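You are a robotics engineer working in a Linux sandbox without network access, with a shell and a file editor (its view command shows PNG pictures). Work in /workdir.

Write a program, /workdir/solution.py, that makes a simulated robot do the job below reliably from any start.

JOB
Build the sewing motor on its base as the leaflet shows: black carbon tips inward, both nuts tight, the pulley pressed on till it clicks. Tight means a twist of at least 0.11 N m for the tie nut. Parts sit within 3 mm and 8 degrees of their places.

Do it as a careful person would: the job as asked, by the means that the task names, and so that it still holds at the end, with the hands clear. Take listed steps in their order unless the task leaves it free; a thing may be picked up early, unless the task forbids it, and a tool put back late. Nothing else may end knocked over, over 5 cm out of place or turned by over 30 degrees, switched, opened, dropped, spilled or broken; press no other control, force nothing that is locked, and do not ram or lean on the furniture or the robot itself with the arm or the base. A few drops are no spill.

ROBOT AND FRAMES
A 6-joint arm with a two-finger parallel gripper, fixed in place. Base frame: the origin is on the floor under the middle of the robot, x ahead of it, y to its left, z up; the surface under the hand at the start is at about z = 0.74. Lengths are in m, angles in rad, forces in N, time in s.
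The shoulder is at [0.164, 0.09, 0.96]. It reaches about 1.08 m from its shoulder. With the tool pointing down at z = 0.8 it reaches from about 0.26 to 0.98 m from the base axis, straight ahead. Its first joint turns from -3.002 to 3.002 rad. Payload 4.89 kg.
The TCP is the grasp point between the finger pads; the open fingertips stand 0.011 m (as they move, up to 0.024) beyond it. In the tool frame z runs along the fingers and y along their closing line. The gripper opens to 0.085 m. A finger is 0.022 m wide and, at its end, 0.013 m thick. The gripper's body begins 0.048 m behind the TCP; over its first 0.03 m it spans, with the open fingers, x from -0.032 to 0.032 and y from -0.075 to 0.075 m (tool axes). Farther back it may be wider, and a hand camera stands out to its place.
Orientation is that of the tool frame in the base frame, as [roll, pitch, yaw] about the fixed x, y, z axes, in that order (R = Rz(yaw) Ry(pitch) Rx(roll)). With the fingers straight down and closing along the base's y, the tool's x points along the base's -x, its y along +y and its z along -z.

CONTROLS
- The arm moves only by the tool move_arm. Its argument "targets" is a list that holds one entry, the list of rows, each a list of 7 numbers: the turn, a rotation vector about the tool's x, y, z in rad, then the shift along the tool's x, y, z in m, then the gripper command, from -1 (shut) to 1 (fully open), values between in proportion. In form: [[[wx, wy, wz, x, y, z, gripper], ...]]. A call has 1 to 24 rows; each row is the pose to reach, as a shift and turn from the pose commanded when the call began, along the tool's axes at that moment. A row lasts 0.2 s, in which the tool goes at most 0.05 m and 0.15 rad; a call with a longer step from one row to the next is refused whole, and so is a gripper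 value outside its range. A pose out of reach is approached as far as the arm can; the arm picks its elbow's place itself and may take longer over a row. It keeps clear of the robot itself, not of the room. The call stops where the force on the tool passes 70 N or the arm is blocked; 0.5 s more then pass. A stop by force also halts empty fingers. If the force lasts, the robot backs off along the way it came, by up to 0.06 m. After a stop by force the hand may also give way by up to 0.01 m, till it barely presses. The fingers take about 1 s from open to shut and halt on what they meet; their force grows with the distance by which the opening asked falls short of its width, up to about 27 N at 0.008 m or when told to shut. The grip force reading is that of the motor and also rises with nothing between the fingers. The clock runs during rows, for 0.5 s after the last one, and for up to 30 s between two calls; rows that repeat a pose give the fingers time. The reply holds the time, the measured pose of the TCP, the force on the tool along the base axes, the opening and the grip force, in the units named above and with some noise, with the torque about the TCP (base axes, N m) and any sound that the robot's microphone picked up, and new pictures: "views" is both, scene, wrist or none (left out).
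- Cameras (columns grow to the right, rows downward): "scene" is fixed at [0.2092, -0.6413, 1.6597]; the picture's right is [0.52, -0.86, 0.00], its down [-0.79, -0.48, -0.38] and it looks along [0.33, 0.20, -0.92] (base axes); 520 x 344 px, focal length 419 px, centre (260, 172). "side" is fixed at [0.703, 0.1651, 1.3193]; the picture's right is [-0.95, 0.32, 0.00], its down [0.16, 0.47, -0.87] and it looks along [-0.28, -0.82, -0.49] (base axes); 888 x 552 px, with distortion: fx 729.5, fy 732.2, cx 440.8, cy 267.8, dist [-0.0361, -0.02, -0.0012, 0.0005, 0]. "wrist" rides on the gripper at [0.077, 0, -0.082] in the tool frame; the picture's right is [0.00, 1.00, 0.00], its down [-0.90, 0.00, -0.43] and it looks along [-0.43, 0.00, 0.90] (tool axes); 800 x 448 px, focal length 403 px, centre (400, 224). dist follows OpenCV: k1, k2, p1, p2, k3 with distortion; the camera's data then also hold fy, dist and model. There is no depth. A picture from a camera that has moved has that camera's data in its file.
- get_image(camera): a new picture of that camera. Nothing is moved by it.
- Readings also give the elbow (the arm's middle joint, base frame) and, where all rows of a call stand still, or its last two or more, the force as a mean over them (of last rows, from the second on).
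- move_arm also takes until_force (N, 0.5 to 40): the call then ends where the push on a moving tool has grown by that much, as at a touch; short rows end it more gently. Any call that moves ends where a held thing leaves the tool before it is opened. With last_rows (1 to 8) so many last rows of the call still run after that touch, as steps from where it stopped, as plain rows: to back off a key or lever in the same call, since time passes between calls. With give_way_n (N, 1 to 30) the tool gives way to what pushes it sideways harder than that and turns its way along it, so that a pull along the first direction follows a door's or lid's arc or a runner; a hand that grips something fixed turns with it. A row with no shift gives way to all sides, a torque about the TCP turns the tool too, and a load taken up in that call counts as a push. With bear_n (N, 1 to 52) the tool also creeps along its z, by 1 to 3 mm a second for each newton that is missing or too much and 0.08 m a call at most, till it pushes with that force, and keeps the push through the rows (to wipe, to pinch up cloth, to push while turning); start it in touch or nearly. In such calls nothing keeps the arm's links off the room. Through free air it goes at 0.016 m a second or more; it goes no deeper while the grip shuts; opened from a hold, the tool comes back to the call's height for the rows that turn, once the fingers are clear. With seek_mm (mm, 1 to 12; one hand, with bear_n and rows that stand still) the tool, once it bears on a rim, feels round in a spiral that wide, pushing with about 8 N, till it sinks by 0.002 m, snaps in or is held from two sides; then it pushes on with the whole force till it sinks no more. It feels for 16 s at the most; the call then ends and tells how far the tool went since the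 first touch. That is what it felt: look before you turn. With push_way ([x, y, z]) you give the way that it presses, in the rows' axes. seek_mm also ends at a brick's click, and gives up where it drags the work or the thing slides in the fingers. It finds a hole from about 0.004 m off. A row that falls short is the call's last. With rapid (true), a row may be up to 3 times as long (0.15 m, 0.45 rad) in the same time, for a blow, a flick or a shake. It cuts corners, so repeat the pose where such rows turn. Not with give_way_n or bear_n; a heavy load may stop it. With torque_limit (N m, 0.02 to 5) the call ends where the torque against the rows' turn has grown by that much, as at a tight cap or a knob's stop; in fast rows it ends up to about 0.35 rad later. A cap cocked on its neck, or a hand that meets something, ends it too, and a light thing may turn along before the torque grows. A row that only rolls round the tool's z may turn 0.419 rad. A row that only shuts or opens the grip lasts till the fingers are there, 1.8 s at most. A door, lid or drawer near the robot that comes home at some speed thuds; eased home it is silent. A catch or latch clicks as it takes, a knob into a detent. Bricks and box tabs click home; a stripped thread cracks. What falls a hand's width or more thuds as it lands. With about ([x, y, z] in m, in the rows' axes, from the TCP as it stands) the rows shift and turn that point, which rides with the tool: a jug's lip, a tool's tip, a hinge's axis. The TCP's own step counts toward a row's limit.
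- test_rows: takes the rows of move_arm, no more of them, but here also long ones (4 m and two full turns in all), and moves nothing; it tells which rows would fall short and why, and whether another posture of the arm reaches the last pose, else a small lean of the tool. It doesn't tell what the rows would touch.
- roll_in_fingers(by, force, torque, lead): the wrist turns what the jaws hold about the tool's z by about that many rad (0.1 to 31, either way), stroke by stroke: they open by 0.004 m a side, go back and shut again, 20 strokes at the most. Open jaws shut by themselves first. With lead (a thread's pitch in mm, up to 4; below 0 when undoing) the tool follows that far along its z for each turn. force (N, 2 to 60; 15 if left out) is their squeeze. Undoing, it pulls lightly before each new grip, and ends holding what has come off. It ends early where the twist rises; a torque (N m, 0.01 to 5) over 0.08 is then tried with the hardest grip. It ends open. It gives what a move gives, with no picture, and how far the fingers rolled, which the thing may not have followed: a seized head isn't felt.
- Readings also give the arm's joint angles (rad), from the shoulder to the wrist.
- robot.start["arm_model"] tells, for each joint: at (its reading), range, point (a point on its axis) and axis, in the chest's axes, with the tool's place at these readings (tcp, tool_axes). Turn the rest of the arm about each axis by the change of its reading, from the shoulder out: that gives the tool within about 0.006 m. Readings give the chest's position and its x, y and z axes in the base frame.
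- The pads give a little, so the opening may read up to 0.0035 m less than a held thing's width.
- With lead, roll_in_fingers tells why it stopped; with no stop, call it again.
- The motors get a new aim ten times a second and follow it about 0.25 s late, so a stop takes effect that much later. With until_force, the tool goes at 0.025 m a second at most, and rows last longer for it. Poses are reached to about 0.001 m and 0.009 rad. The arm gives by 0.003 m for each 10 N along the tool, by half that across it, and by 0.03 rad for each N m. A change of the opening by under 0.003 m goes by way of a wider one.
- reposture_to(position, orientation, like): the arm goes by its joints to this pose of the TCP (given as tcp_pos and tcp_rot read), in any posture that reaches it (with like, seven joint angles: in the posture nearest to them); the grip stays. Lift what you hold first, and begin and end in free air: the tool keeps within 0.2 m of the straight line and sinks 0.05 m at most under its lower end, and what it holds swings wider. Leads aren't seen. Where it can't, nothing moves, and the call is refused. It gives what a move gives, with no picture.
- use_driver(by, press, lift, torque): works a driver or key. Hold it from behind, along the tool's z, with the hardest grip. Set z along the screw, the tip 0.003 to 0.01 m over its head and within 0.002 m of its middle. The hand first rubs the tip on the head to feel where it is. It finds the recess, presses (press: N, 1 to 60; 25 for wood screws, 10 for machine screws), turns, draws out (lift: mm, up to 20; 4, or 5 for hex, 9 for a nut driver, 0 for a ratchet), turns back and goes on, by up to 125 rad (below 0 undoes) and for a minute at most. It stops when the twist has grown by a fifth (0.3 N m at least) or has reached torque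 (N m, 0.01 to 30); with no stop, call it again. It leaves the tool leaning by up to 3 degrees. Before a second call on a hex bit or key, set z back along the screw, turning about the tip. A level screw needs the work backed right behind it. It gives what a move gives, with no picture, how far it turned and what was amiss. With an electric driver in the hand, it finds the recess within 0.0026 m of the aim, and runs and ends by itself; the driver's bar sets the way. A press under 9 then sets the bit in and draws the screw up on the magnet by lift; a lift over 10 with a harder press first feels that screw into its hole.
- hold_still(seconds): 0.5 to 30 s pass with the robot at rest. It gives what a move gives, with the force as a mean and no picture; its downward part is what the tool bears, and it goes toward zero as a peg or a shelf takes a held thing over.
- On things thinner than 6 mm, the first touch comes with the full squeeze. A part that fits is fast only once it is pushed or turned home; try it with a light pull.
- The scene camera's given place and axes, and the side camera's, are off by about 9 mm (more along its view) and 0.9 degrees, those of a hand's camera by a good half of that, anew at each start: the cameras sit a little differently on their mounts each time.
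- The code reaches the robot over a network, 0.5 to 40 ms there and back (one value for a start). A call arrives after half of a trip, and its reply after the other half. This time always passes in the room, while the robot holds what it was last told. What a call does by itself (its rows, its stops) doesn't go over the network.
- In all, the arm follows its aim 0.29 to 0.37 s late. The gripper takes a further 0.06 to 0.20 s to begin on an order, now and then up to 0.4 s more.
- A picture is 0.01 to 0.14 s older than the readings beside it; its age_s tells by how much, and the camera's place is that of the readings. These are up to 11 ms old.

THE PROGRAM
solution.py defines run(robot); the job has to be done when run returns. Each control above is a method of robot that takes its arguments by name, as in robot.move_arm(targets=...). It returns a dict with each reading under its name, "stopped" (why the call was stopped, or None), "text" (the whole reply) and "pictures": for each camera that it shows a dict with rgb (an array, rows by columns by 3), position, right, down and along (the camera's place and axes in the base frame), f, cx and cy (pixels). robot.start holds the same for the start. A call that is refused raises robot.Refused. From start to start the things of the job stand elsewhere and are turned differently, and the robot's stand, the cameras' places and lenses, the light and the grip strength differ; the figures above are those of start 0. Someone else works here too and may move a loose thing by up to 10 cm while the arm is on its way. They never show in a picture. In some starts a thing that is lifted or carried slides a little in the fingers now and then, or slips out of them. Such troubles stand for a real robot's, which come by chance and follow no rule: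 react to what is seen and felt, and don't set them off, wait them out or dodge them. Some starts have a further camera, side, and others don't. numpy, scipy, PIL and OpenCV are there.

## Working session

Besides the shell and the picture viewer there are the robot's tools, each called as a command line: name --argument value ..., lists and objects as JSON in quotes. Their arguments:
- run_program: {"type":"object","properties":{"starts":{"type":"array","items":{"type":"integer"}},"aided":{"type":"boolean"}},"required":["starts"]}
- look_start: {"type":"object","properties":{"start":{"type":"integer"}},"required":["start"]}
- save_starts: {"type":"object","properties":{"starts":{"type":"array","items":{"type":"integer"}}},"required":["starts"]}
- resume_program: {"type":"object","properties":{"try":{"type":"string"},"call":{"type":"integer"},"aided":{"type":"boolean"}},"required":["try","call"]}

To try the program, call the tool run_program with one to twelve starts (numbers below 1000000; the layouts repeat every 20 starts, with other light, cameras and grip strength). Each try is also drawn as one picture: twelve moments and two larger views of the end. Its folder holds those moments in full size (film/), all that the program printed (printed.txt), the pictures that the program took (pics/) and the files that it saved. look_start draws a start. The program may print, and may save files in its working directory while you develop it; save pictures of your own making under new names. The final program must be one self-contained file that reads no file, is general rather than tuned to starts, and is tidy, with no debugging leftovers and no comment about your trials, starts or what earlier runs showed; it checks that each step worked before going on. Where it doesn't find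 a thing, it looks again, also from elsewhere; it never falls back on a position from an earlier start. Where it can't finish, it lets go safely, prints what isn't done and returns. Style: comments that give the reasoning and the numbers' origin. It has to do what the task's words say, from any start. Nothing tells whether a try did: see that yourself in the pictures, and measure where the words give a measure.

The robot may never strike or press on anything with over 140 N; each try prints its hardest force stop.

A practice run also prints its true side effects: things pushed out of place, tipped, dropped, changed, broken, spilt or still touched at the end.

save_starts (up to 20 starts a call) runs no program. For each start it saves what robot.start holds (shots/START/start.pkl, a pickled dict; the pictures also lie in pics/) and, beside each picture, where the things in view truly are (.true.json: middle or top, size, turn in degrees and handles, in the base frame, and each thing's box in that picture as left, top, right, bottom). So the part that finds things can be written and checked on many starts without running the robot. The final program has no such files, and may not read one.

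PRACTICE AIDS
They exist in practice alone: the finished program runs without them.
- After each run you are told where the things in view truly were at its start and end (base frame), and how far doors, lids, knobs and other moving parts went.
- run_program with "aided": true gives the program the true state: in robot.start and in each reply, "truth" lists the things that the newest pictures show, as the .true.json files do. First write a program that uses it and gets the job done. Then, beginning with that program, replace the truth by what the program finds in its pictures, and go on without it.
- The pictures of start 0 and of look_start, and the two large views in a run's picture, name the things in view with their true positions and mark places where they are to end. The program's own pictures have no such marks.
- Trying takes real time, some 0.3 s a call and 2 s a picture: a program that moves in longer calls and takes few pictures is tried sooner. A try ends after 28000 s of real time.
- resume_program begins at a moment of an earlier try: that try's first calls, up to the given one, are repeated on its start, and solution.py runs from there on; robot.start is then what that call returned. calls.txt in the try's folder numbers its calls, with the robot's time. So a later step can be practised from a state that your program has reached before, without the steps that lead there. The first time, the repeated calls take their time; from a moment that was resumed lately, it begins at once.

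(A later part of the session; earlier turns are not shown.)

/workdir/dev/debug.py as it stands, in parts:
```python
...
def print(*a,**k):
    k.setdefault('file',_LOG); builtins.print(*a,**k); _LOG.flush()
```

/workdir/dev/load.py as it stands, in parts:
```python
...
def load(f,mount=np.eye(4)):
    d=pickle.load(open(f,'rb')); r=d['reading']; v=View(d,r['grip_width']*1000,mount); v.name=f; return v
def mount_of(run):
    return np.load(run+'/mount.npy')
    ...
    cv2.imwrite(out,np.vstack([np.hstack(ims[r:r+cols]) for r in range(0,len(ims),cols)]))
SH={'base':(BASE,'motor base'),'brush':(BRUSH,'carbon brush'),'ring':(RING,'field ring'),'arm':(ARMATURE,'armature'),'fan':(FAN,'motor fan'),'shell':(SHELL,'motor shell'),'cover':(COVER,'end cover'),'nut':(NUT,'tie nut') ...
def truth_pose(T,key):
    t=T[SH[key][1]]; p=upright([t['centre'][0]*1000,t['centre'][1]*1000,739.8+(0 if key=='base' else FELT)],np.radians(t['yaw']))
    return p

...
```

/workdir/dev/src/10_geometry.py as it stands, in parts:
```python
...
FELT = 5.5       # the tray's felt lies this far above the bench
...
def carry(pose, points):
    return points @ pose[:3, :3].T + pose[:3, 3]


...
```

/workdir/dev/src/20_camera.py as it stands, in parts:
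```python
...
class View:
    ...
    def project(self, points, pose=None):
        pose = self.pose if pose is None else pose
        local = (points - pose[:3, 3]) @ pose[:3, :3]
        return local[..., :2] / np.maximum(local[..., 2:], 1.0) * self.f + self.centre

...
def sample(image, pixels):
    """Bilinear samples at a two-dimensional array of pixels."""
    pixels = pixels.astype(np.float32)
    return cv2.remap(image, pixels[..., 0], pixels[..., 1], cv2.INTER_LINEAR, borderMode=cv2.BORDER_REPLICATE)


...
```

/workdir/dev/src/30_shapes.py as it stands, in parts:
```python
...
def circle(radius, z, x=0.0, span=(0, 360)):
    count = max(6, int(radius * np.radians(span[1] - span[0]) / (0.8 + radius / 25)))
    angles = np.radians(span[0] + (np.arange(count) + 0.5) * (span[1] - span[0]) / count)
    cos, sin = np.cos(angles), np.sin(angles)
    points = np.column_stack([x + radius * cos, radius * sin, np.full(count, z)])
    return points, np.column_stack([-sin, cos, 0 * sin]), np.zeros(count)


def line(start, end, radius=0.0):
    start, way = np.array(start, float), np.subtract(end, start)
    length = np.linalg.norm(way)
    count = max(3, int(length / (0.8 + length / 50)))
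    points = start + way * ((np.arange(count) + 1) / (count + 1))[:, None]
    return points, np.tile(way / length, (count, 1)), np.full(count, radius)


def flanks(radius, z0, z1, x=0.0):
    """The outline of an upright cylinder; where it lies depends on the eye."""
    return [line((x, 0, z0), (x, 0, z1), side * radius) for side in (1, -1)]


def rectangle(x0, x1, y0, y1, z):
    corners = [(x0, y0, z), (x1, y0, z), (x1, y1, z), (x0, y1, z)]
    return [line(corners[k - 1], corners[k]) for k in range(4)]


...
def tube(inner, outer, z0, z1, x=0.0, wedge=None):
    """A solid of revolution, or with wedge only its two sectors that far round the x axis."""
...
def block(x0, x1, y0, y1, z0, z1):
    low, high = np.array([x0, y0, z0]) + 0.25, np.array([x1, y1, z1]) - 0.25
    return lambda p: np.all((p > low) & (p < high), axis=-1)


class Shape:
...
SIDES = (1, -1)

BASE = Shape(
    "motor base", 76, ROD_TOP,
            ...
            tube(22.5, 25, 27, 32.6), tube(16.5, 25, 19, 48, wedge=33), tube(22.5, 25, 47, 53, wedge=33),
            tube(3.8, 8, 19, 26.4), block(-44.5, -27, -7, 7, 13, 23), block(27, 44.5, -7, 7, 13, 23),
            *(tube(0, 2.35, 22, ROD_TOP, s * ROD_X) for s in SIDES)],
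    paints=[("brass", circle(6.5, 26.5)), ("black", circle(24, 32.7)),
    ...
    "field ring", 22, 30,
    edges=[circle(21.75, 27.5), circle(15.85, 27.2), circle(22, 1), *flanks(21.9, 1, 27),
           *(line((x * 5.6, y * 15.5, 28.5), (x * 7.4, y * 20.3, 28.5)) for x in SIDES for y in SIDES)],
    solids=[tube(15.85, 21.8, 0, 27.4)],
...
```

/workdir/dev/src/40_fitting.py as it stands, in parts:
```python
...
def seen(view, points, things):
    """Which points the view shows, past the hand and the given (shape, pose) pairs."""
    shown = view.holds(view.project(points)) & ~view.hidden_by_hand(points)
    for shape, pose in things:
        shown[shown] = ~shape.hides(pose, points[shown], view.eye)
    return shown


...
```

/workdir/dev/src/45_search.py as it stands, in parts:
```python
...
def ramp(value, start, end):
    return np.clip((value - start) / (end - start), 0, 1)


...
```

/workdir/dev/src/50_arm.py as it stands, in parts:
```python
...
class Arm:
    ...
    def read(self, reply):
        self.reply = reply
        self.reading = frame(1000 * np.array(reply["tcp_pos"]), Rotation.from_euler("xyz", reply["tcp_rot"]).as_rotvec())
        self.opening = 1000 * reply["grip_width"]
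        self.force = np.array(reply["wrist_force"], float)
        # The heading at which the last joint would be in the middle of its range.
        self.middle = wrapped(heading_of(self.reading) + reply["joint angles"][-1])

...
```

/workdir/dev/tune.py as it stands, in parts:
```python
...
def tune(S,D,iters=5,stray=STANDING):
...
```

```bash
cd /workdir && cat > /tmp/a.py <<'E'
exec(open('dev/load.py').read())
L=pickle.load(open('runs/011_start2/L.pk','rb')); T=L[0][1]
for i,(tag,A,P,q,t) in enumerate(L):
    if i<41 or (tag.startswith('ramp') and (np.linalg.norm(P[:3,3]-L[i-1][2][:3,3])>0.25)):
        print(tag,'aim',A[:3,3]-T[:3,3],'pos',P[:3,3]-T[:3,3],'err',(P[:3,3]-A[:3,3]),'dq',np.round(1000*(np.array(q)-L[0][3])).astype(int)[[0,1,3,4,5,6]])
for tg in('one','hold'):
    E=np.array([(P[:3,3]-A[:3,3]) for tag,A,P,q,t in L if tag==tg]); print(tg,E.mean(0),E.std(0))
E
python3 /tmp/a.py | sed -E 's/ +/ /g'
```

```text
arrive aim [0. 0. 0.] pos [-1.1 1.6 0.8] err [-1.1 1.6 0.8] dq [0 0 0 0 0 0]
one aim [ 0.41 -0.69 0. ] pos [0. 0.6 0.6] err [-0.41 1.29 0.6 ] dq [ 0 3 -6 -2 0 0]
hold aim [ 0.41 -0.69 0. ] pos [-0.1 0.6 0.7] err [-0.51 1.29 0.7 ] dq [ 0 3 -6 -2 0 0]
one aim [-1.38 -1.45 0. ] pos [-2.2 -0.6 0.7] err [-0.82 0.85 0.7 ] dq [-3 0 -2 0 -2 -4]
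hold aim [-1.38 -1.45 0. ] pos [-2.1 -0.6 0.8] err [-0.72 0.85 0.8 ] dq [-3 1 -2 0 0 -4]
one aim [0.94 1.24 0. ] pos [0. 1.5 0.8] err [-0.94 0.26 0.8 ] dq [ 2 1 -2 0 0 2]
hold aim [0.94 1.24 0. ] pos [0. 1.5 0.8] err [-0.94 0.26 0.8 ] dq [ 0 1 -2 0 0 2]
one aim [0.32 0.69 0. ] pos [0. 1.5 0.8] err [-0.32 0.81 0.8 ] dq [ 0 1 -2 0 0 2]
hold aim [0.32 0.69 0. ] pos [0. 1.5 0.8] err [-0.32 0.81 0.8 ] dq [ 0 1 -2 0 0 2]
one aim [0.13 1.31 0. ] pos [0. 1.5 0.8] err [-0.13 0.19 0.8 ] dq [ 0 1 -2 0 0 2]
hold aim [0.13 1.31 0. ] pos [0. 1.5 0.8] err [-0.13 0.19 0.8 ] dq [ 0 1 -2 0 0 2]
one aim [ 0.95 -1.49 0. ] pos [ 0.2 -0.8 1. ] err [-0.75 0.69 1. ] dq [-1 5 -9 -4 0 0]
hold aim [ 0.95 -1.49 0. ] pos [ 0.2 -0.7 0.9] err [-0.75 0.79 0.9 ] dq [-1 5 -7 -4 0 0]
one aim [ 1.07 -1.4 0. ] pos [ 0.2 -0.7 1. ] err [-0.87 0.7 1. ] dq [-1 5 -7 -4 0 0]
hold aim [ 1.07 -1.4 0. ] pos [ 0.2 -0.7 1. ] err [-0.87 0.7 1. ] dq [-1 5 -7 -4 0 0]
one aim [ 0.69 -0.97 0. ] pos [ 0.2 -0.7 1. ] err [-0.49 0.27 1. ] dq [-1 5 -7 -4 0 0]
hold aim [ 0.69 -0.97 0. ] pos [ 0.2 -0.7 1. ] err [-0.49 0.27 1. ] dq [-1 5 -7 -4 0 0]
one aim [1.09 0.12 0. ] pos [1.1 0.5 0.5] err [0.01 0.38 0.5 ] dq [ 2 5 -7 -2 0 2]
hold aim [1.09 0.12 0. ] pos [1. 0.5 0.6] err [-0.09 0.38 0.6 ] dq [ 2 5 -7 -2 0 2]
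one aim [-0.6 -0.23 0. ] pos [0.1 0.4 0.8] err [0.7 0.63 0.8 ] dq [ 0 3 -6 -2 0 0]
hold aim [-0.6 -0.23 0. ] pos [0.1 0.4 0.7] err [0.7 0.63 0.7 ] dq [ 0 3 -6 -2 0 0]
one aim [-1.42 -1.13 0. ] pos [-0.7 -0.7 0.6] err [0.72 0.43 0.6 ] dq [-1 3 -4 -2 0 -2]
hold aim [-1.42 -1.13 0. ] pos [-0.7 -0.7 0.5] err [0.72 0.43 0.5 ] dq [-1 3 -4 -2 0 -2]
one aim [0.51 0.44 0. ] pos [0.4 0.6 0.7] err [-0.11 0.16 0.7 ] dq [ 0 3 -6 -2 0 2]
hold aim [0.51 0.44 0. ] pos [0.3 0.6 0.7] err [-0.21 0.16 0.7 ] dq [ 0 3 -6 -2 0 2]
one aim [ 0.35 -0.35 0. ] pos [0.3 0.6 0.7] err [-0.05 0.95 0.7 ] dq [ 0 3 -6 -2 0 2]
hold aim [ 0.35 -0.35 0. ] pos [0.3 0.6 0.7] err [-0.05 0.95 0.7 ] dq [ 0 3 -6 -2 0 2]
one aim [1.49 1.44 0. ] pos [ 1.2 1.7 -0.5] err [-0.29 0.26 -0.5 ] dq [ 2 5 -4 0 0 3]
hold aim [1.49 1.44 0. ] pos [ 1.2 1.6 -0.5] err [-0.29 0.16 -0.5 ] dq [ 2 5 -4 0 0 3]
one aim [0.56 0.45 0. ] pos [ 1.3 0.5 -0.5] err [ 0.74 0.05 -0.5 ] dq [ 2 5 -7 0 0 2]
hold aim [0.56 0.45 0. ] pos [ 1.3 0.6 -0.5] err [ 0.74 0.15 -0.5 ] dq [ 2 5 -7 0 0 2]
one aim [ 0.57 -0.33 0. ] pos [ 1.4 -0.5 -0.3] err [ 0.83 -0.17 -0.3 ] dq [ 0 7 -9 -2 0 2]
hold aim [ 0.57 -0.33 0. ] pos [ 1.4 -0.5 -0.2] err [ 0.83 -0.17 -0.2 ] dq [ 0 7 -9 -2 0 2]
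one aim [-1.09 0.66 0. ] pos [-1. 0.5 -0.3] err [ 0.09 -0.16 -0.3 ] dq [-1 1 -2 2 0 0]
hold aim [-1.09 0.66 0. ] pos [-1. 0.5 -0.4] err [ 0.09 -0.16 -0.4 ] dq [-1 1 -2 2 0 0]
one aim [ 0.08 -0.57 0. ] pos [-0.7 -0.7 -0.2] err [-0.78 -0.13 -0.2 ] dq [-1 3 -4 0 0 -2]
hold aim [ 0.08 -0.57 0. ] pos [-0.7 -0.6 -0.2] err [-0.78 -0.03 -0.2 ] dq [-1 3 -4 0 0 -2]
one aim [-0.04 1.17 0. ] pos [-0.9 1.8 -0.4] err [-0.86 0.63 -0.4 ] dq [0 0 1 3 0 2]
hold aim [-0.04 1.17 0. ] pos [-0.9 1.7 -0.4] err [-0.86 0.53 -0.4 ] dq [0 0 1 3 0 2]
one aim [ 1.3 -0.43 0. ] pos [ 1.4 -0.4 -0.6] err [ 0.1 0.03 -0.6 ] dq [ 0 7 -9 -2 0 2]
hold aim [ 1.3 -0.43 0. ] pos [ 1.3 -0.4 -0.5] err [-0. 0.03 -0.5 ] dq [ 0 7 -9 -2 0 2]
ramp0 aim [0.25 0. 0. ] pos [ 1.1 -0.1 0. ] err [ 0.85 -0.1 0. ] dq [ 0 5 -7 -2 0 2]
ramp0 aim [0.5 0. 0. ] pos [ 1.1 1.4 -0.1] err [ 0.6 1.4 -0.1] dq [ 2 5 -6 0 0 3]
ramp0 aim [0.75 0. 0. ] pos [ 1.4 0. -0.3] err [ 0.65 0. -0.3 ] dq [ 0 7 -9 -2 0 2]
ramp0 aim [1.5 0. 0. ] pos [2.2 0.2 1. ] err [0.7 0.2 1. ] dq [ 2 7 -13 -5 0 3]
ramp0 aim [1.75 0. 0. ] pos [ 2.2 0.2 -0.2] err [ 0.45 0.2 -0.2 ] dq [ 2 8 -11 -2 0 3]
ramp0 aim [2.25 0. 0. ] pos [ 3.3 0.3 -0.2] err [ 1.05 0.3 -0.2 ] dq [ 4 8 -14 -4 0 3]
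ramp0 aim [3.25 0. 0. ] pos [ 4.2 0.4 -0.1] err [ 0.95 0.4 -0.1 ] dq [ 6 10 -16 -5 0 5]
ramp0 aim [4.25 0. 0. ] pos [ 5.2 0.4 -0.1] err [ 0.95 0.4 -0.1 ] dq [ 6 12 -20 -5 0 7]
ramp0 aim [5. 0. 0.] pos [ 6.6 0.4 -0.2] err [ 1.6 0.4 -0.2] dq [ 7 14 -21 -7 0 7]
ramp0 aim [6.25 0. 0. ] pos [ 7.1 0.5 -0.2] err [ 0.85 0.5 -0.2 ] dq [ 9 15 -23 -7 0 9]
ramp0 aim [6.75 0. 0. ] pos [ 8.3 0.5 -0.2] err [ 1.55 0.5 -0.2 ] dq [ 9 17 -27 -9 0 10]
ramp1 aim [0. 0.5 0. ] pos [1.6 1.1 0.4] err [1.6 0.6 0.4] dq [ 2 5 -7 -2 0 3]
ramp1 aim [0. 1. 0.] pos [0.5 1. 0. ] err [0.5 0. 0. ] dq [ 0 3 -6 0 0 2]
ramp1 aim [0. 1.25 0. ] pos [0.4 1.9 0.4] err [0.4 0.65 0.4 ] dq [ 2 1 -2 0 0 3]
ramp1 aim [0. 1.5 0. ] pos [ 1.6 1.9 -0.8] err [ 1.6 0.4 -0.8] dq [ 4 5 -4 2 0 3]
ramp1 aim [0. 1.75 0. ] pos [ 1.5 3.1 -0.5] err [ 1.5 1.35 -0.5 ] dq [ 4 3 -2 2 0 5]
ramp1 aim [0. 2.25 0. ] pos [1.4 2.7 0.5] err [1.4 0.45 0.5 ] dq [ 4 1 -4 0 0 5]
ramp1 aim [0. 2.75 0. ] pos [1.3 3.8 0.4] err [1.3 1.05 0.4 ] dq [6 1 0 0 0 5]
ramp1 aim [0. 3.75 0. ] pos [ 1.4 5. -0.8] err [ 1.4 1.25 -0.8 ] dq [6 1 1 3 0 7]
ramp1 aim [0. 4.75 0. ] pos [ 1.3 5.9 -0.5] err [ 1.3 1.15 -0.5 ] dq [7 0 5 5 0 7]
ramp1 aim [0. 5.75 0. ] pos [1.4 7. 0.5] err [1.4 1.25 0.5 ] dq [ 7 -4 5 3 0 9]
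ramp1 aim [0. 6.25 0. ] pos [ 1.2 8. -0.6] err [ 1.2 1.75 -0.6 ] dq [ 9 -4 8 7 0 10]
ramp1 aim [0. 7.25 0. ] pos [ 1.2 8.8 -0.3] err [ 1.2 1.55 -0.3 ] dq [11 -6 10 7 0 10]
ramp1 aim [0. 7.5 0. ] pos [ 0.2 8.8 -0.6] err [ 0.2 1.3 -0.6] dq [ 9 -7 14 9 0 9]
ramp2 aim [0. 0. 0.25] pos [0.7 1.4 0.7] err [0.7 1.4 0.45] dq [ 2 1 -4 0 0 2]
ramp2 aim [0. 0. 1.] pos [1.4 1.4 0.6] err [ 1.4 1.4 -0.4] dq [ 2 3 -7 -2 0 3]
ramp2 aim [0. 0. 1.25] pos [1.4 1.4 1.5] err [1.4 1.4 0.25] dq [ 2 3 -7 -4 0 3]
ramp2 aim [0. 0. 2.] pos [1.4 1.6 2.7] err [1.4 1.6 0.7] dq [ 2 1 -9 -5 0 3]
ramp2 aim [0. 0. 4.] pos [1.6 0.8 3.5] err [ 1.6 0.8 -0.5] dq [ 2 1 -13 -9 0 2]
ramp2 aim [0. 0. 5.25] pos [1.6 1.6 4.7] err [ 1.6 1.6 -0.55] dq [ 2 0 -11 -11 0 3]
ramp2 aim [0. 0. 5.75] pos [0.5 1.2 4.5] err [ 0.5 1.2 -1.25] dq [ 2 -2 -9 -9 0 2]
ramp2 aim [0. 0. 6.] pos [1.6 1.4 5. ] err [ 1.6 1.4 -1. ] dq [ 2 0 -11 -11 0 3]
ramp2 aim [0. 0. 6.5] pos [1.4 1.3 5.8] err [ 1.4 1.3 -0.7] dq [ 2 -2 -13 -12 0 3]
ramp2 aim [0. 0. 7.25] pos [0.5 1.4 5.7] err [ 0.5 1.4 -1.55] dq [ 2 -4 -9 -12 0 2]
ramp2 aim [0. 0. 7.5] pos [0.4 1.3 6.6] err [ 0.4 1.3 -0.9] dq [ 2 -4 -11 -14 0 2]
one [ 0.15 0.28 -0.03] [0.51 0.35 0.52]
hold [ 0.14 0.28 -0.02] [0.52 0.34 0.52]
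```

```bash
cd /workdir && python3 - <<'E'
s=open('dev/src/30_shapes.py').read()
s=s.replace('''BASE = Shape(''','''TRAY = Shape(
    "parts tray", 190, 28,
    edges=[*rectangle(-140, 140, -125, 125, 28), *rectangle(-133, 133, -118, 118, 28)],
    solids=[*(block(*sorted((s * 133, s * 140)), -125, 125, 0, 28) for s in SIDES),
            *(block(-140, 140, *sorted((s * 118, s * 125)), 0, 28) for s in SIDES)],
    paints=[("wood", side) for side in rectangle(-136.5, 136.5, -121.5, 121.5, 28.1)],
    period=np.pi)

BASE = Shape(''')
s=s.replace('''edges=[circle(21.75, 27.5), circle(15.85, 27.2), circle(22, 1), *flanks(21.9, 1, 27),
           *(line((x * 5.6, y * 15.5, 28.5), (x * 7.4, y * 20.3, 28.5)) for x in SIDES for y in SIDES)],''','''edges=[circle(21.75, 27.5), circle(15.85, 27.2), circle(22, 1), *flanks(21.9, 1, 27)],''')
s=s.replace('''tube(3.8, 8, 19, 26.4), block(-44.5, -27, -7, 7, 13, 23), block(27, 44.5, -7, 7, 13, 23),''','''tube(3.8, 8, 19, 26.4), block(-44.5, -27, -7, 7, 13, 23), block(27, 44.5, -7, 7, 13, 23),
            *(block(x, x + 3, y, y + 13.7, 19, 28.15) for x in (-7.5, 4.5) for y in (-21.8, 8.1)),''')
open('dev/src/30_shapes.py','w').write(s)
s=open('dev/src/45_search.py').read()
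s=s.replace('''            "red":''','''            "wood": ramp(sat, 0.33, 0.42) * ramp(hue, 20, 25) * ramp(hue, 42, 36) * ramp(val, 0.2, 0.35),
            "red":''')
open('dev/src/45_search.py','w').write(s)
s=open('dev/load.py').read()
s=s.replace("SH={'base'","SH={'tray':(TRAY,'motor parts tray'),'base'").replace("(0 if key=='base' else FELT)","(0 if key in('base','tray') else FELT)")
open('dev/load.py','w').write(s)
E
cat > /tmp/a.py <<'E'
exec(open('dev/tune.py').read().split("if __name__")[0])
D=[]
for run in sorted(glob.glob('runs/006*')):
    T=pickle.load(open(run+'/T.pk','rb')); M=mount_of(run)
    if 'motor parts tray' not in T: continue
    D.append([truth_pose(T,'tray'),[load(f'{run}/{n}.pkl',M) for n in 'c0 c1 c2 c3 c4 c5 ring nut'.split()]])
tune(TRAY,D)
a=np.vstack([sample(v.rgb,v.project(W[seen(v,W,[])])[None])[0] for p,V in D for v in V[:4] for W in [carry(p,np.vstack([q[1][0] for q in TRAY.paints]))]])
h=cv2.cvtColor((a[None]/255).astype(np.float32),cv2.COLOR_RGB2HSV)[0]; print(np.percentile(h,[10,25,50,75,90],axis=0).T)
E
python3 /tmp/a.py
```

```text
== parts tray support 0.14
  line mid [-140.    0.   28.]->[-139.73    0.     28.5 ] q=0.08
  line mid [   0. -125.   28.]->[   0.   -124.54   26.39] q=0.34
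  line mid [140.  -0.  28.]->[139.5   -0.    27.64] q=0.07
  line mid [ -0. 125.  28.]->[ -0.   125.29  27.97] q=0.05
  line mid [-133.    0.   28.]->[-132.5     0.     29.74] q=0.20
  line mid [   0. -118.   28.]->[   0.   -118.26   28.19] q=0.29
  line mid [133.  -0.  28.]->[132.95  -0.    27.66] q=0.16
  line mid [  0. 118.  28.]->[  0.   118.58  28.46] q=0.09
[[30.61 34.5  69.6  84.44 95.33]
 [ 0.12  0.14  0.17  0.3   0.53]
 [ 0.4   0.49  0.59  0.65  0.73]]
```

```bash
cd /workdir && ls -la . dev dev/src runs | head -120 && wc -l dev/src/*.py dev/*.py
```

```text
.:
total 68
drwxr-xr-x  8 agent agent  4096 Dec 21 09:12 .
drwxr-xr-x 22 root  root   4096 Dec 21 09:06 ..
drwxr-xr-x  3 agent agent  4096 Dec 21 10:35 dev
drwxr-xr-x  2 agent agent  4096 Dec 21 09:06 pics
drwxr-xr-x 23 agent agent  4096 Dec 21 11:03 runs
drwxr-xr-x 22 agent agent  4096 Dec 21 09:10 shots
-rw-r--r--  1 agent agent 33791 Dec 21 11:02 solution.py
drwxr-xr-x  3 agent agent  4096 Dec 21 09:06 start0
drwxr-xr-x  2 agent agent  4096 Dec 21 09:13 v

dev:
total 140
drwxr-xr-x 3 agent agent  4096 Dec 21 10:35 .
drwxr-xr-x 8 agent agent  4096 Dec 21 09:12 ..
-rw-r--r-- 1 agent agent  2616 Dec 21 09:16 ba0.py
-rw-r--r-- 1 agent agent   184 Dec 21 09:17 cal0.npy
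-rw-r--r-- 1 agent agent   584 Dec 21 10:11 crop.py
-rw-r--r-- 1 agent agent   873 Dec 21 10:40 debug.py
-rw-r--r-- 1 agent agent   735 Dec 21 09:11 e1.py
-rw-r--r-- 1 agent agent  1066 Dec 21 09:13 e2.py
-rw-r--r-- 1 agent agent  1728 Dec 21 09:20 e3.py
-rw-r--r-- 1 agent agent  1178 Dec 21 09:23 e4.py
-rw-r--r-- 1 agent agent  1514 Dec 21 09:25 e5.py
-rw-r--r-- 1 agent agent  1049 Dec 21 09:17 geo.py
-rw-r--r-- 1 agent agent  2084 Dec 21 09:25 lib0.py
-rw-r--r-- 1 agent agent  2496 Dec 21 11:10 load.py
-rw-r--r-- 1 agent agent  1903 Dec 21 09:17 m1.py
-rw-r--r-- 1 agent agent  2007 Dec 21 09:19 m2.py
-rw-r--r-- 1 agent agent   913 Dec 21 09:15 mont.py
-rw-r--r-- 1 agent agent   966 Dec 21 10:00 notes.py
-rw-r--r-- 1 agent agent 15291 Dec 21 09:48 poses006.pk
drwxr-xr-x 2 agent agent  4096 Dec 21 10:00 src
-rw-r--r-- 1 agent agent   851 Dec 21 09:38 t_cal.py
-rw-r--r-- 1 agent agent  2117 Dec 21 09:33 t_cal2.py
-rw-r--r-- 1 agent agent   718 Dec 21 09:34 t_cal3.py
-rw-r--r-- 1 agent agent  1255 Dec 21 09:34 t_cal4.py
-rw-r--r-- 1 agent agent  1580 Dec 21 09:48 t_col.py
-rw-r--r-- 1 agent agent   673 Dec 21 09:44 t_fit.py
-rw-r--r-- 1 agent agent   778 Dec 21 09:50 t_search.py
-rw-r--r-- 1 agent agent  3277 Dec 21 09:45 tune.py
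-rw-r--r-- 1 agent agent  9164 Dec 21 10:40 x1.py
-rw-r--r-- 1 agent agent   575 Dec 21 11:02 x2.py

dev/src:
total 52
drwxr-xr-x 2 agent agent 4096 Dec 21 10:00 .
drwxr-xr-x 3 agent agent 4096 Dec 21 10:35 ..
-rw-r--r-- 1 agent agent 2111 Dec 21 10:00 10_geometry.py
-rw-r--r-- 1 agent agent 6346 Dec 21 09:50 20_camera.py
-rw-r--r-- 1 agent agent 9322 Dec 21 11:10 30_shapes.py
-rw-r--r-- 1 agent agent 3990 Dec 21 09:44 40_fitting.py
-rw-r--r-- 1 agent agent 6264 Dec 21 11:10 45_search.py
-rw-r--r-- 1 agent agent 4815 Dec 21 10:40 50_arm.py

runs:
total 92
drwxr-xr-x 23 agent agent 4096 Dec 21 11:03 .
drwxr-xr-x  8 agent agent 4096 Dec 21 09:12 ..
drwxr-xr-x  4 agent agent 4096 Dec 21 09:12 002_start0
drwxr-xr-x  4 agent agent 4096 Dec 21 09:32 003_start0
drwxr-xr-x  4 agent agent 4096 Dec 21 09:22 004_start0
drwxr-xr-x  4 agent agent 4096 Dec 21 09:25 005_start0
drwxr-xr-x  4 agent agent 4096 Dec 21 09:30 006_start1
drwxr-xr-x  4 agent agent 4096 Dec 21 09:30 006_start13
drwxr-xr-x  4 agent agent 4096 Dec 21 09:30 006_start17
drwxr-xr-x  4 agent agent 4096 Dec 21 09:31 006_start18
drwxr-xr-x  4 agent agent 4096 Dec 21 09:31 006_start3
drwxr-xr-x  4 agent agent 4096 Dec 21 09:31 006_start5
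drwxr-xr-x  4 agent agent 4096 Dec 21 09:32 006_start8
drwxr-xr-x  4 agent agent 4096 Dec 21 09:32 006_start9
drwxr-xr-x  4 agent agent 4096 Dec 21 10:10 007_start3
drwxr-xr-x  4 agent agent 4096 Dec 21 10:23 008_start0
drwxr-xr-x  4 agent agent 4096 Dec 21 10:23 008_start1
drwxr-xr-x  4 agent agent 4096 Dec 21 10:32 008_start2
drwxr-xr-x  4 agent agent 4096 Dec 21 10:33 008_start4
drwxr-xr-x  4 agent agent 4096 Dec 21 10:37 009_start2
drwxr-xr-x  4 agent agent 4096 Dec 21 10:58 010_start2
drwxr-xr-x  4 agent agent 4096 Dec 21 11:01 010_start4
drwxr-xr-x  4 agent agent 4096 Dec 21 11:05 011_start2
   85 dev/src/10_geometry.py
  123 dev/src/20_camera.py
  176 dev/src/30_shapes.py
   78 dev/src/40_fitting.py
  118 dev/src/45_search.py
  100 dev/src/50_arm.py
   46 dev/ba0.py
   10 dev/crop.py
   18 dev/debug.py
   15 dev/e1.py
   22 dev/e2.py
   29 dev/e3.py
   22 dev/e4.py
   25 dev/e5.py
   20 dev/geo.py
   40 dev/lib0.py
   36 dev/load.py
   28 dev/m1.py
   25 dev/m2.py
   19 dev/mont.py
   14 dev/notes.py
   13 dev/t_cal.py
   38 dev/t_cal2.py
    9 dev/t_cal3.py
   23 dev/t_cal4.py
   26 dev/t_col.py
   11 dev/t_fit.py
   10 dev/t_search.py
   57 dev/tune.py
  129 dev/x1.py
   12 dev/x2.py
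 1377 total
```

```bash
cd /workdir && cat dev/src/10_geometry.py dev/src/20_camera.py
```

```text
import itertools

import cv2
import numpy as np
from scipy.ndimage import maximum_filter
from scipy.optimize import least_squares
from scipy.spatial.transform import Rotation

BENCH_Z = 740.0  # the bench top, as the task gives it
FELT = 5.5       # the tray's felt lies this far above the bench
QUARTER = np.pi / 2


# ---------------------------------------------------------------- frames

def frame(xyz=(0, 0, 0), turn=(0, 0, 0)):
    """A 4 x 4 pose from a shift and a rotation vector."""
    pose = np.eye(4)
    pose[:3, :3] = Rotation.from_rotvec(turn).as_matrix()
    pose[:3, 3] = xyz
    return pose


def upright(xyz, yaw=0.0):
    return frame(xyz, (0, 0, yaw))


def inverse(pose):
    return np.linalg.inv(pose)


def carry(pose, points):
    return points @ pose[:3, :3].T + pose[:3, 3]


def shifted(pose, by):
    return frame(by) @ pose


def turn_of(pose):
    return Rotation.from_matrix(pose[:3, :3]).as_rotvec()


def yaw_of(pose):
    return np.arctan2(pose[1, 0], pose[0, 0])


def lean_of(pose):
    return np.arccos(np.clip(pose[2, 2], -1, 1))


def wrapped(angle, period=2 * np.pi):
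    return (angle + period / 2) % period - period / 2


def gap(a, b):
    """The level distance between two poses."""
    return np.linalg.norm(a[:2, 3] - b[:2, 3])


def distance(a, b):
    """How far apart two poses are; a turn counts as its arc at 50 mm."""
    return np.linalg.norm(a[:3, 3] - b[:3, 3]) + 50 * np.linalg.norm(turn_of(inverse(a) @ b))


def between(a, b, share):
    step = inverse(a) @ b
    return a @ frame(share * step[:3, 3], share * turn_of(step))


def hand_down(xyz, heading, swing=0.0):
    """Fingers down with the camera looking along the heading; swing tips the fingers that way."""
    return upright(xyz, heading) @ frame(turn=(0, np.pi - swing, 0))


def heading_of(hand):
    return np.arctan2(-hand[0, 1], hand[1, 1])


def tip_reach(opening):
    """How far the fingertips stand beyond the TCP. They swing on 57 mm links, from the
    task's 11 mm when open to its 24 mm when shut."""
    return 24.25 - 57.15 + np.sqrt(57.15 ** 2 - (opening / 2 - 5.9) ** 2)


# ---------------------------------------------------------------- the hand camera

CAMERA_IN_HAND = frame((76.9, 0, -81.0), Rotation.from_euler("xyz", (-0.445, 0, QUARTER)).as_rotvec())


class View:
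    """A picture with its camera's pose, corrected for the error of the mount."""

    def __init__(self, picture, opening, mount):
        self.rgb = np.asarray(picture["rgb"], np.uint8)
        self.f = np.array([picture["f"], picture.get("fy", picture["f"])], float)
        self.centre = np.array([picture["cx"], picture["cy"]], float) - 0.5
        if picture.get("dist") is not None:
            lens = np.array([[self.f[0], 0, self.centre[0]], [0, self.f[1], self.centre[1]], [0, 0, 1]])
            self.rgb = cv2.undistort(self.rgb, lens, np.asarray(picture["dist"], float))
        axes = np.column_stack([picture["right"], picture["down"], picture["along"]])
        self.given = frame(1000 * np.asarray(picture["position"]), Rotation.from_matrix(axes).as_rotvec())
        self.pose = self.given @ mount
        self.hand, self.opening = self.given @ inverse(CAMERA_IN_HAND), opening
        # The root evens out contrast, so that edges on the black parts count too.
        self.tone = cv2.GaussianBlur((self.rgb.astype(np.float32) / 255) ** 0.7, (0, 0), 0.6)
        self.layers = None  # colour and edge maps, made when a search needs them

    @property
    def eye(self):
        return self.pose[:3, 3]

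    def project(self, points, pose=None):
        pose = self.pose if pose is None else pose
        local = (points - pose[:3, 3]) @ pose[:3, :3]
        return local[..., :2] / np.maximum(local[..., 2:], 1.0) * self.f + self.centre

    def holds(self, pixels, margin=3):
        size = np.array(self.rgb.shape[1::-1])
        return np.all((pixels > margin) & (pixels < size - 1 - margin), axis=-1)

    def hidden_by_hand(self, points):
        """Whether the line of sight to each point runs through a finger or its links."""
        eye = carry(inverse(self.hand), self.eye)
        ray = carry(inverse(self.hand), points) - eye
        tip, half = tip_reach(self.opening), self.opening / 2
        # A finger is 22 mm wide and 13 thick; the wider links begin 33 mm behind its tip.
        blocks = [((-11.5, half + 0.3, -60), (11.5, half + 15, tip + 0.5)),
                  ((-20, half + 2, -90), (20, 76, tip - 33)),
                  ((-33, -1, -120), (33, 76, -48))]
        hidden = np.zeros(points.shape[:-1], bool)
        for (low, high), side in itertools.product(blocks, ((1, 1, 1), (1, -1, 1))):
            ends = np.stack([(np.multiply(corner, side) - eye) / (ray + 1e-9) for corner in (low, high)])
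            enter, leave = ends.min(0).max(-1), ends.max(0).min(-1)
            hidden |= (enter < leave) & (enter < 1) & (leave > 0)
        return hidden

    def on_level(self, pixels, z, pose):
        """Where the rays through these pixels meet the level z."""
        way = np.column_stack([(pixels - self.centre) / self.f, np.ones(len(pixels))]) @ pose[:3, :3].T
        return pose[:3, 3] + way * ((z - pose[2, 3]) / way[:, 2:])


def sample(image, pixels):
    """Bilinear samples at a two-dimensional array of pixels."""
    pixels = pixels.astype(np.float32)
    return cv2.remap(image, pixels[..., 0], pixels[..., 1], cv2.INTER_LINEAR, borderMode=cv2.BORDER_REPLICATE)


def shared_specks(views):
    """For each two pictures, the pixels of the felt's specks that show in both."""
    sift = cv2.SIFT_create(2500, contrastThreshold=0.008)
    specks = []
    for view in views:
        keys, marks = sift.detectAndCompute(cv2.cvtColor(view.rgb, cv2.COLOR_RGB2GRAY), None)
        # SIFT doubles the picture first, which puts its points a quarter pixel too far on.
        specks.append((np.array([key.pt for key in keys]) - 0.25, marks))
    pairs = []
    for i, j in itertools.combinations(range(len(views)), 2):
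        if min(len(specks[i][0]), len(specks[j][0])) < 20:
            continue
        matches = [m for m, second in cv2.BFMatcher().knnMatch(specks[i][1], specks[j][1], k=2)
                   if m.distance < 0.75 * second.distance]
        if len(matches) < 20:
            continue
        here, there = specks[i][0][[m.queryIdx for m in matches]], specks[j][0][[m.trainIdx for m in matches]]
        # The fingers ride with the camera and the floor is far off: keep what lies near the
        # felt's level, and of that the largest set on one plane.
        apart = (views[i].on_level(here, BENCH_Z + FELT, views[i].given)
                 - views[j].on_level(there, BENCH_Z + FELT, views[j].given))
        near = np.flatnonzero(np.linalg.norm(apart, axis=1) < 35)
        if len(near) < 20:
            continue
        _, flat = cv2.findHomography(here[near], there[near], cv2.RANSAC, 0.8)
        keep = near[flat.ravel() > 0]
        if len(keep) >= 20:
            keep = keep[np.linspace(0, len(keep) - 1, min(len(keep), 80)).astype(int)]
            pairs.append((i, j, here[keep], there[keep]))
    return pairs


def calibrate(views):
    """The error of the camera's mount, from pictures of the felt with the hand turned and tipped.

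    A speck falls on the same spot of the felt from every side only if the mount is right.
    Returns the correction, the bench's height and the median miss in pixels."""
    pairs = shared_specks(views)
    if len({k for pair in pairs for k in pair[:2]}) < 5:
        return np.eye(4), BENCH_Z, np.inf

    def misses(x):
        mount, own = frame(x[:3], x[3:6] / 1000), x[7:].reshape(-1, 6)
        poses = [view.given @ mount @ frame(d[:3], d[3:] / 1000) for view, d in zip(views, own)]
        return np.concatenate([
            (views[j].project(views[i].on_level(here, BENCH_Z + FELT + x[6], poses[i]), poses[j]) - there).ravel()
            for i, j, here, there in pairs])

    def costs(x):
        # A speck may be off by 0.3 pixels and each picture's own pose by 0.12 mm and 0.6 mrad;
        # the task gives 5 mm and 9 mrad for the mount.
        miss = misses(x) / 0.3
        own = x[7:].reshape(-1, 6) / np.repeat([0.12, 0.6], 3)
        return np.concatenate([miss / (1 + (miss / 2) ** 2) ** 0.25, own.ravel(), x[:7] / (5, 5, 5, 9, 9, 9, 2)])

    x = least_squares(costs, np.zeros(7 + 6 * len(views)), max_nfev=30).x
    return frame(x[:3], x[3:6] / 1000), BENCH_Z + x[6], np.median(np.abs(misses(x)))
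```

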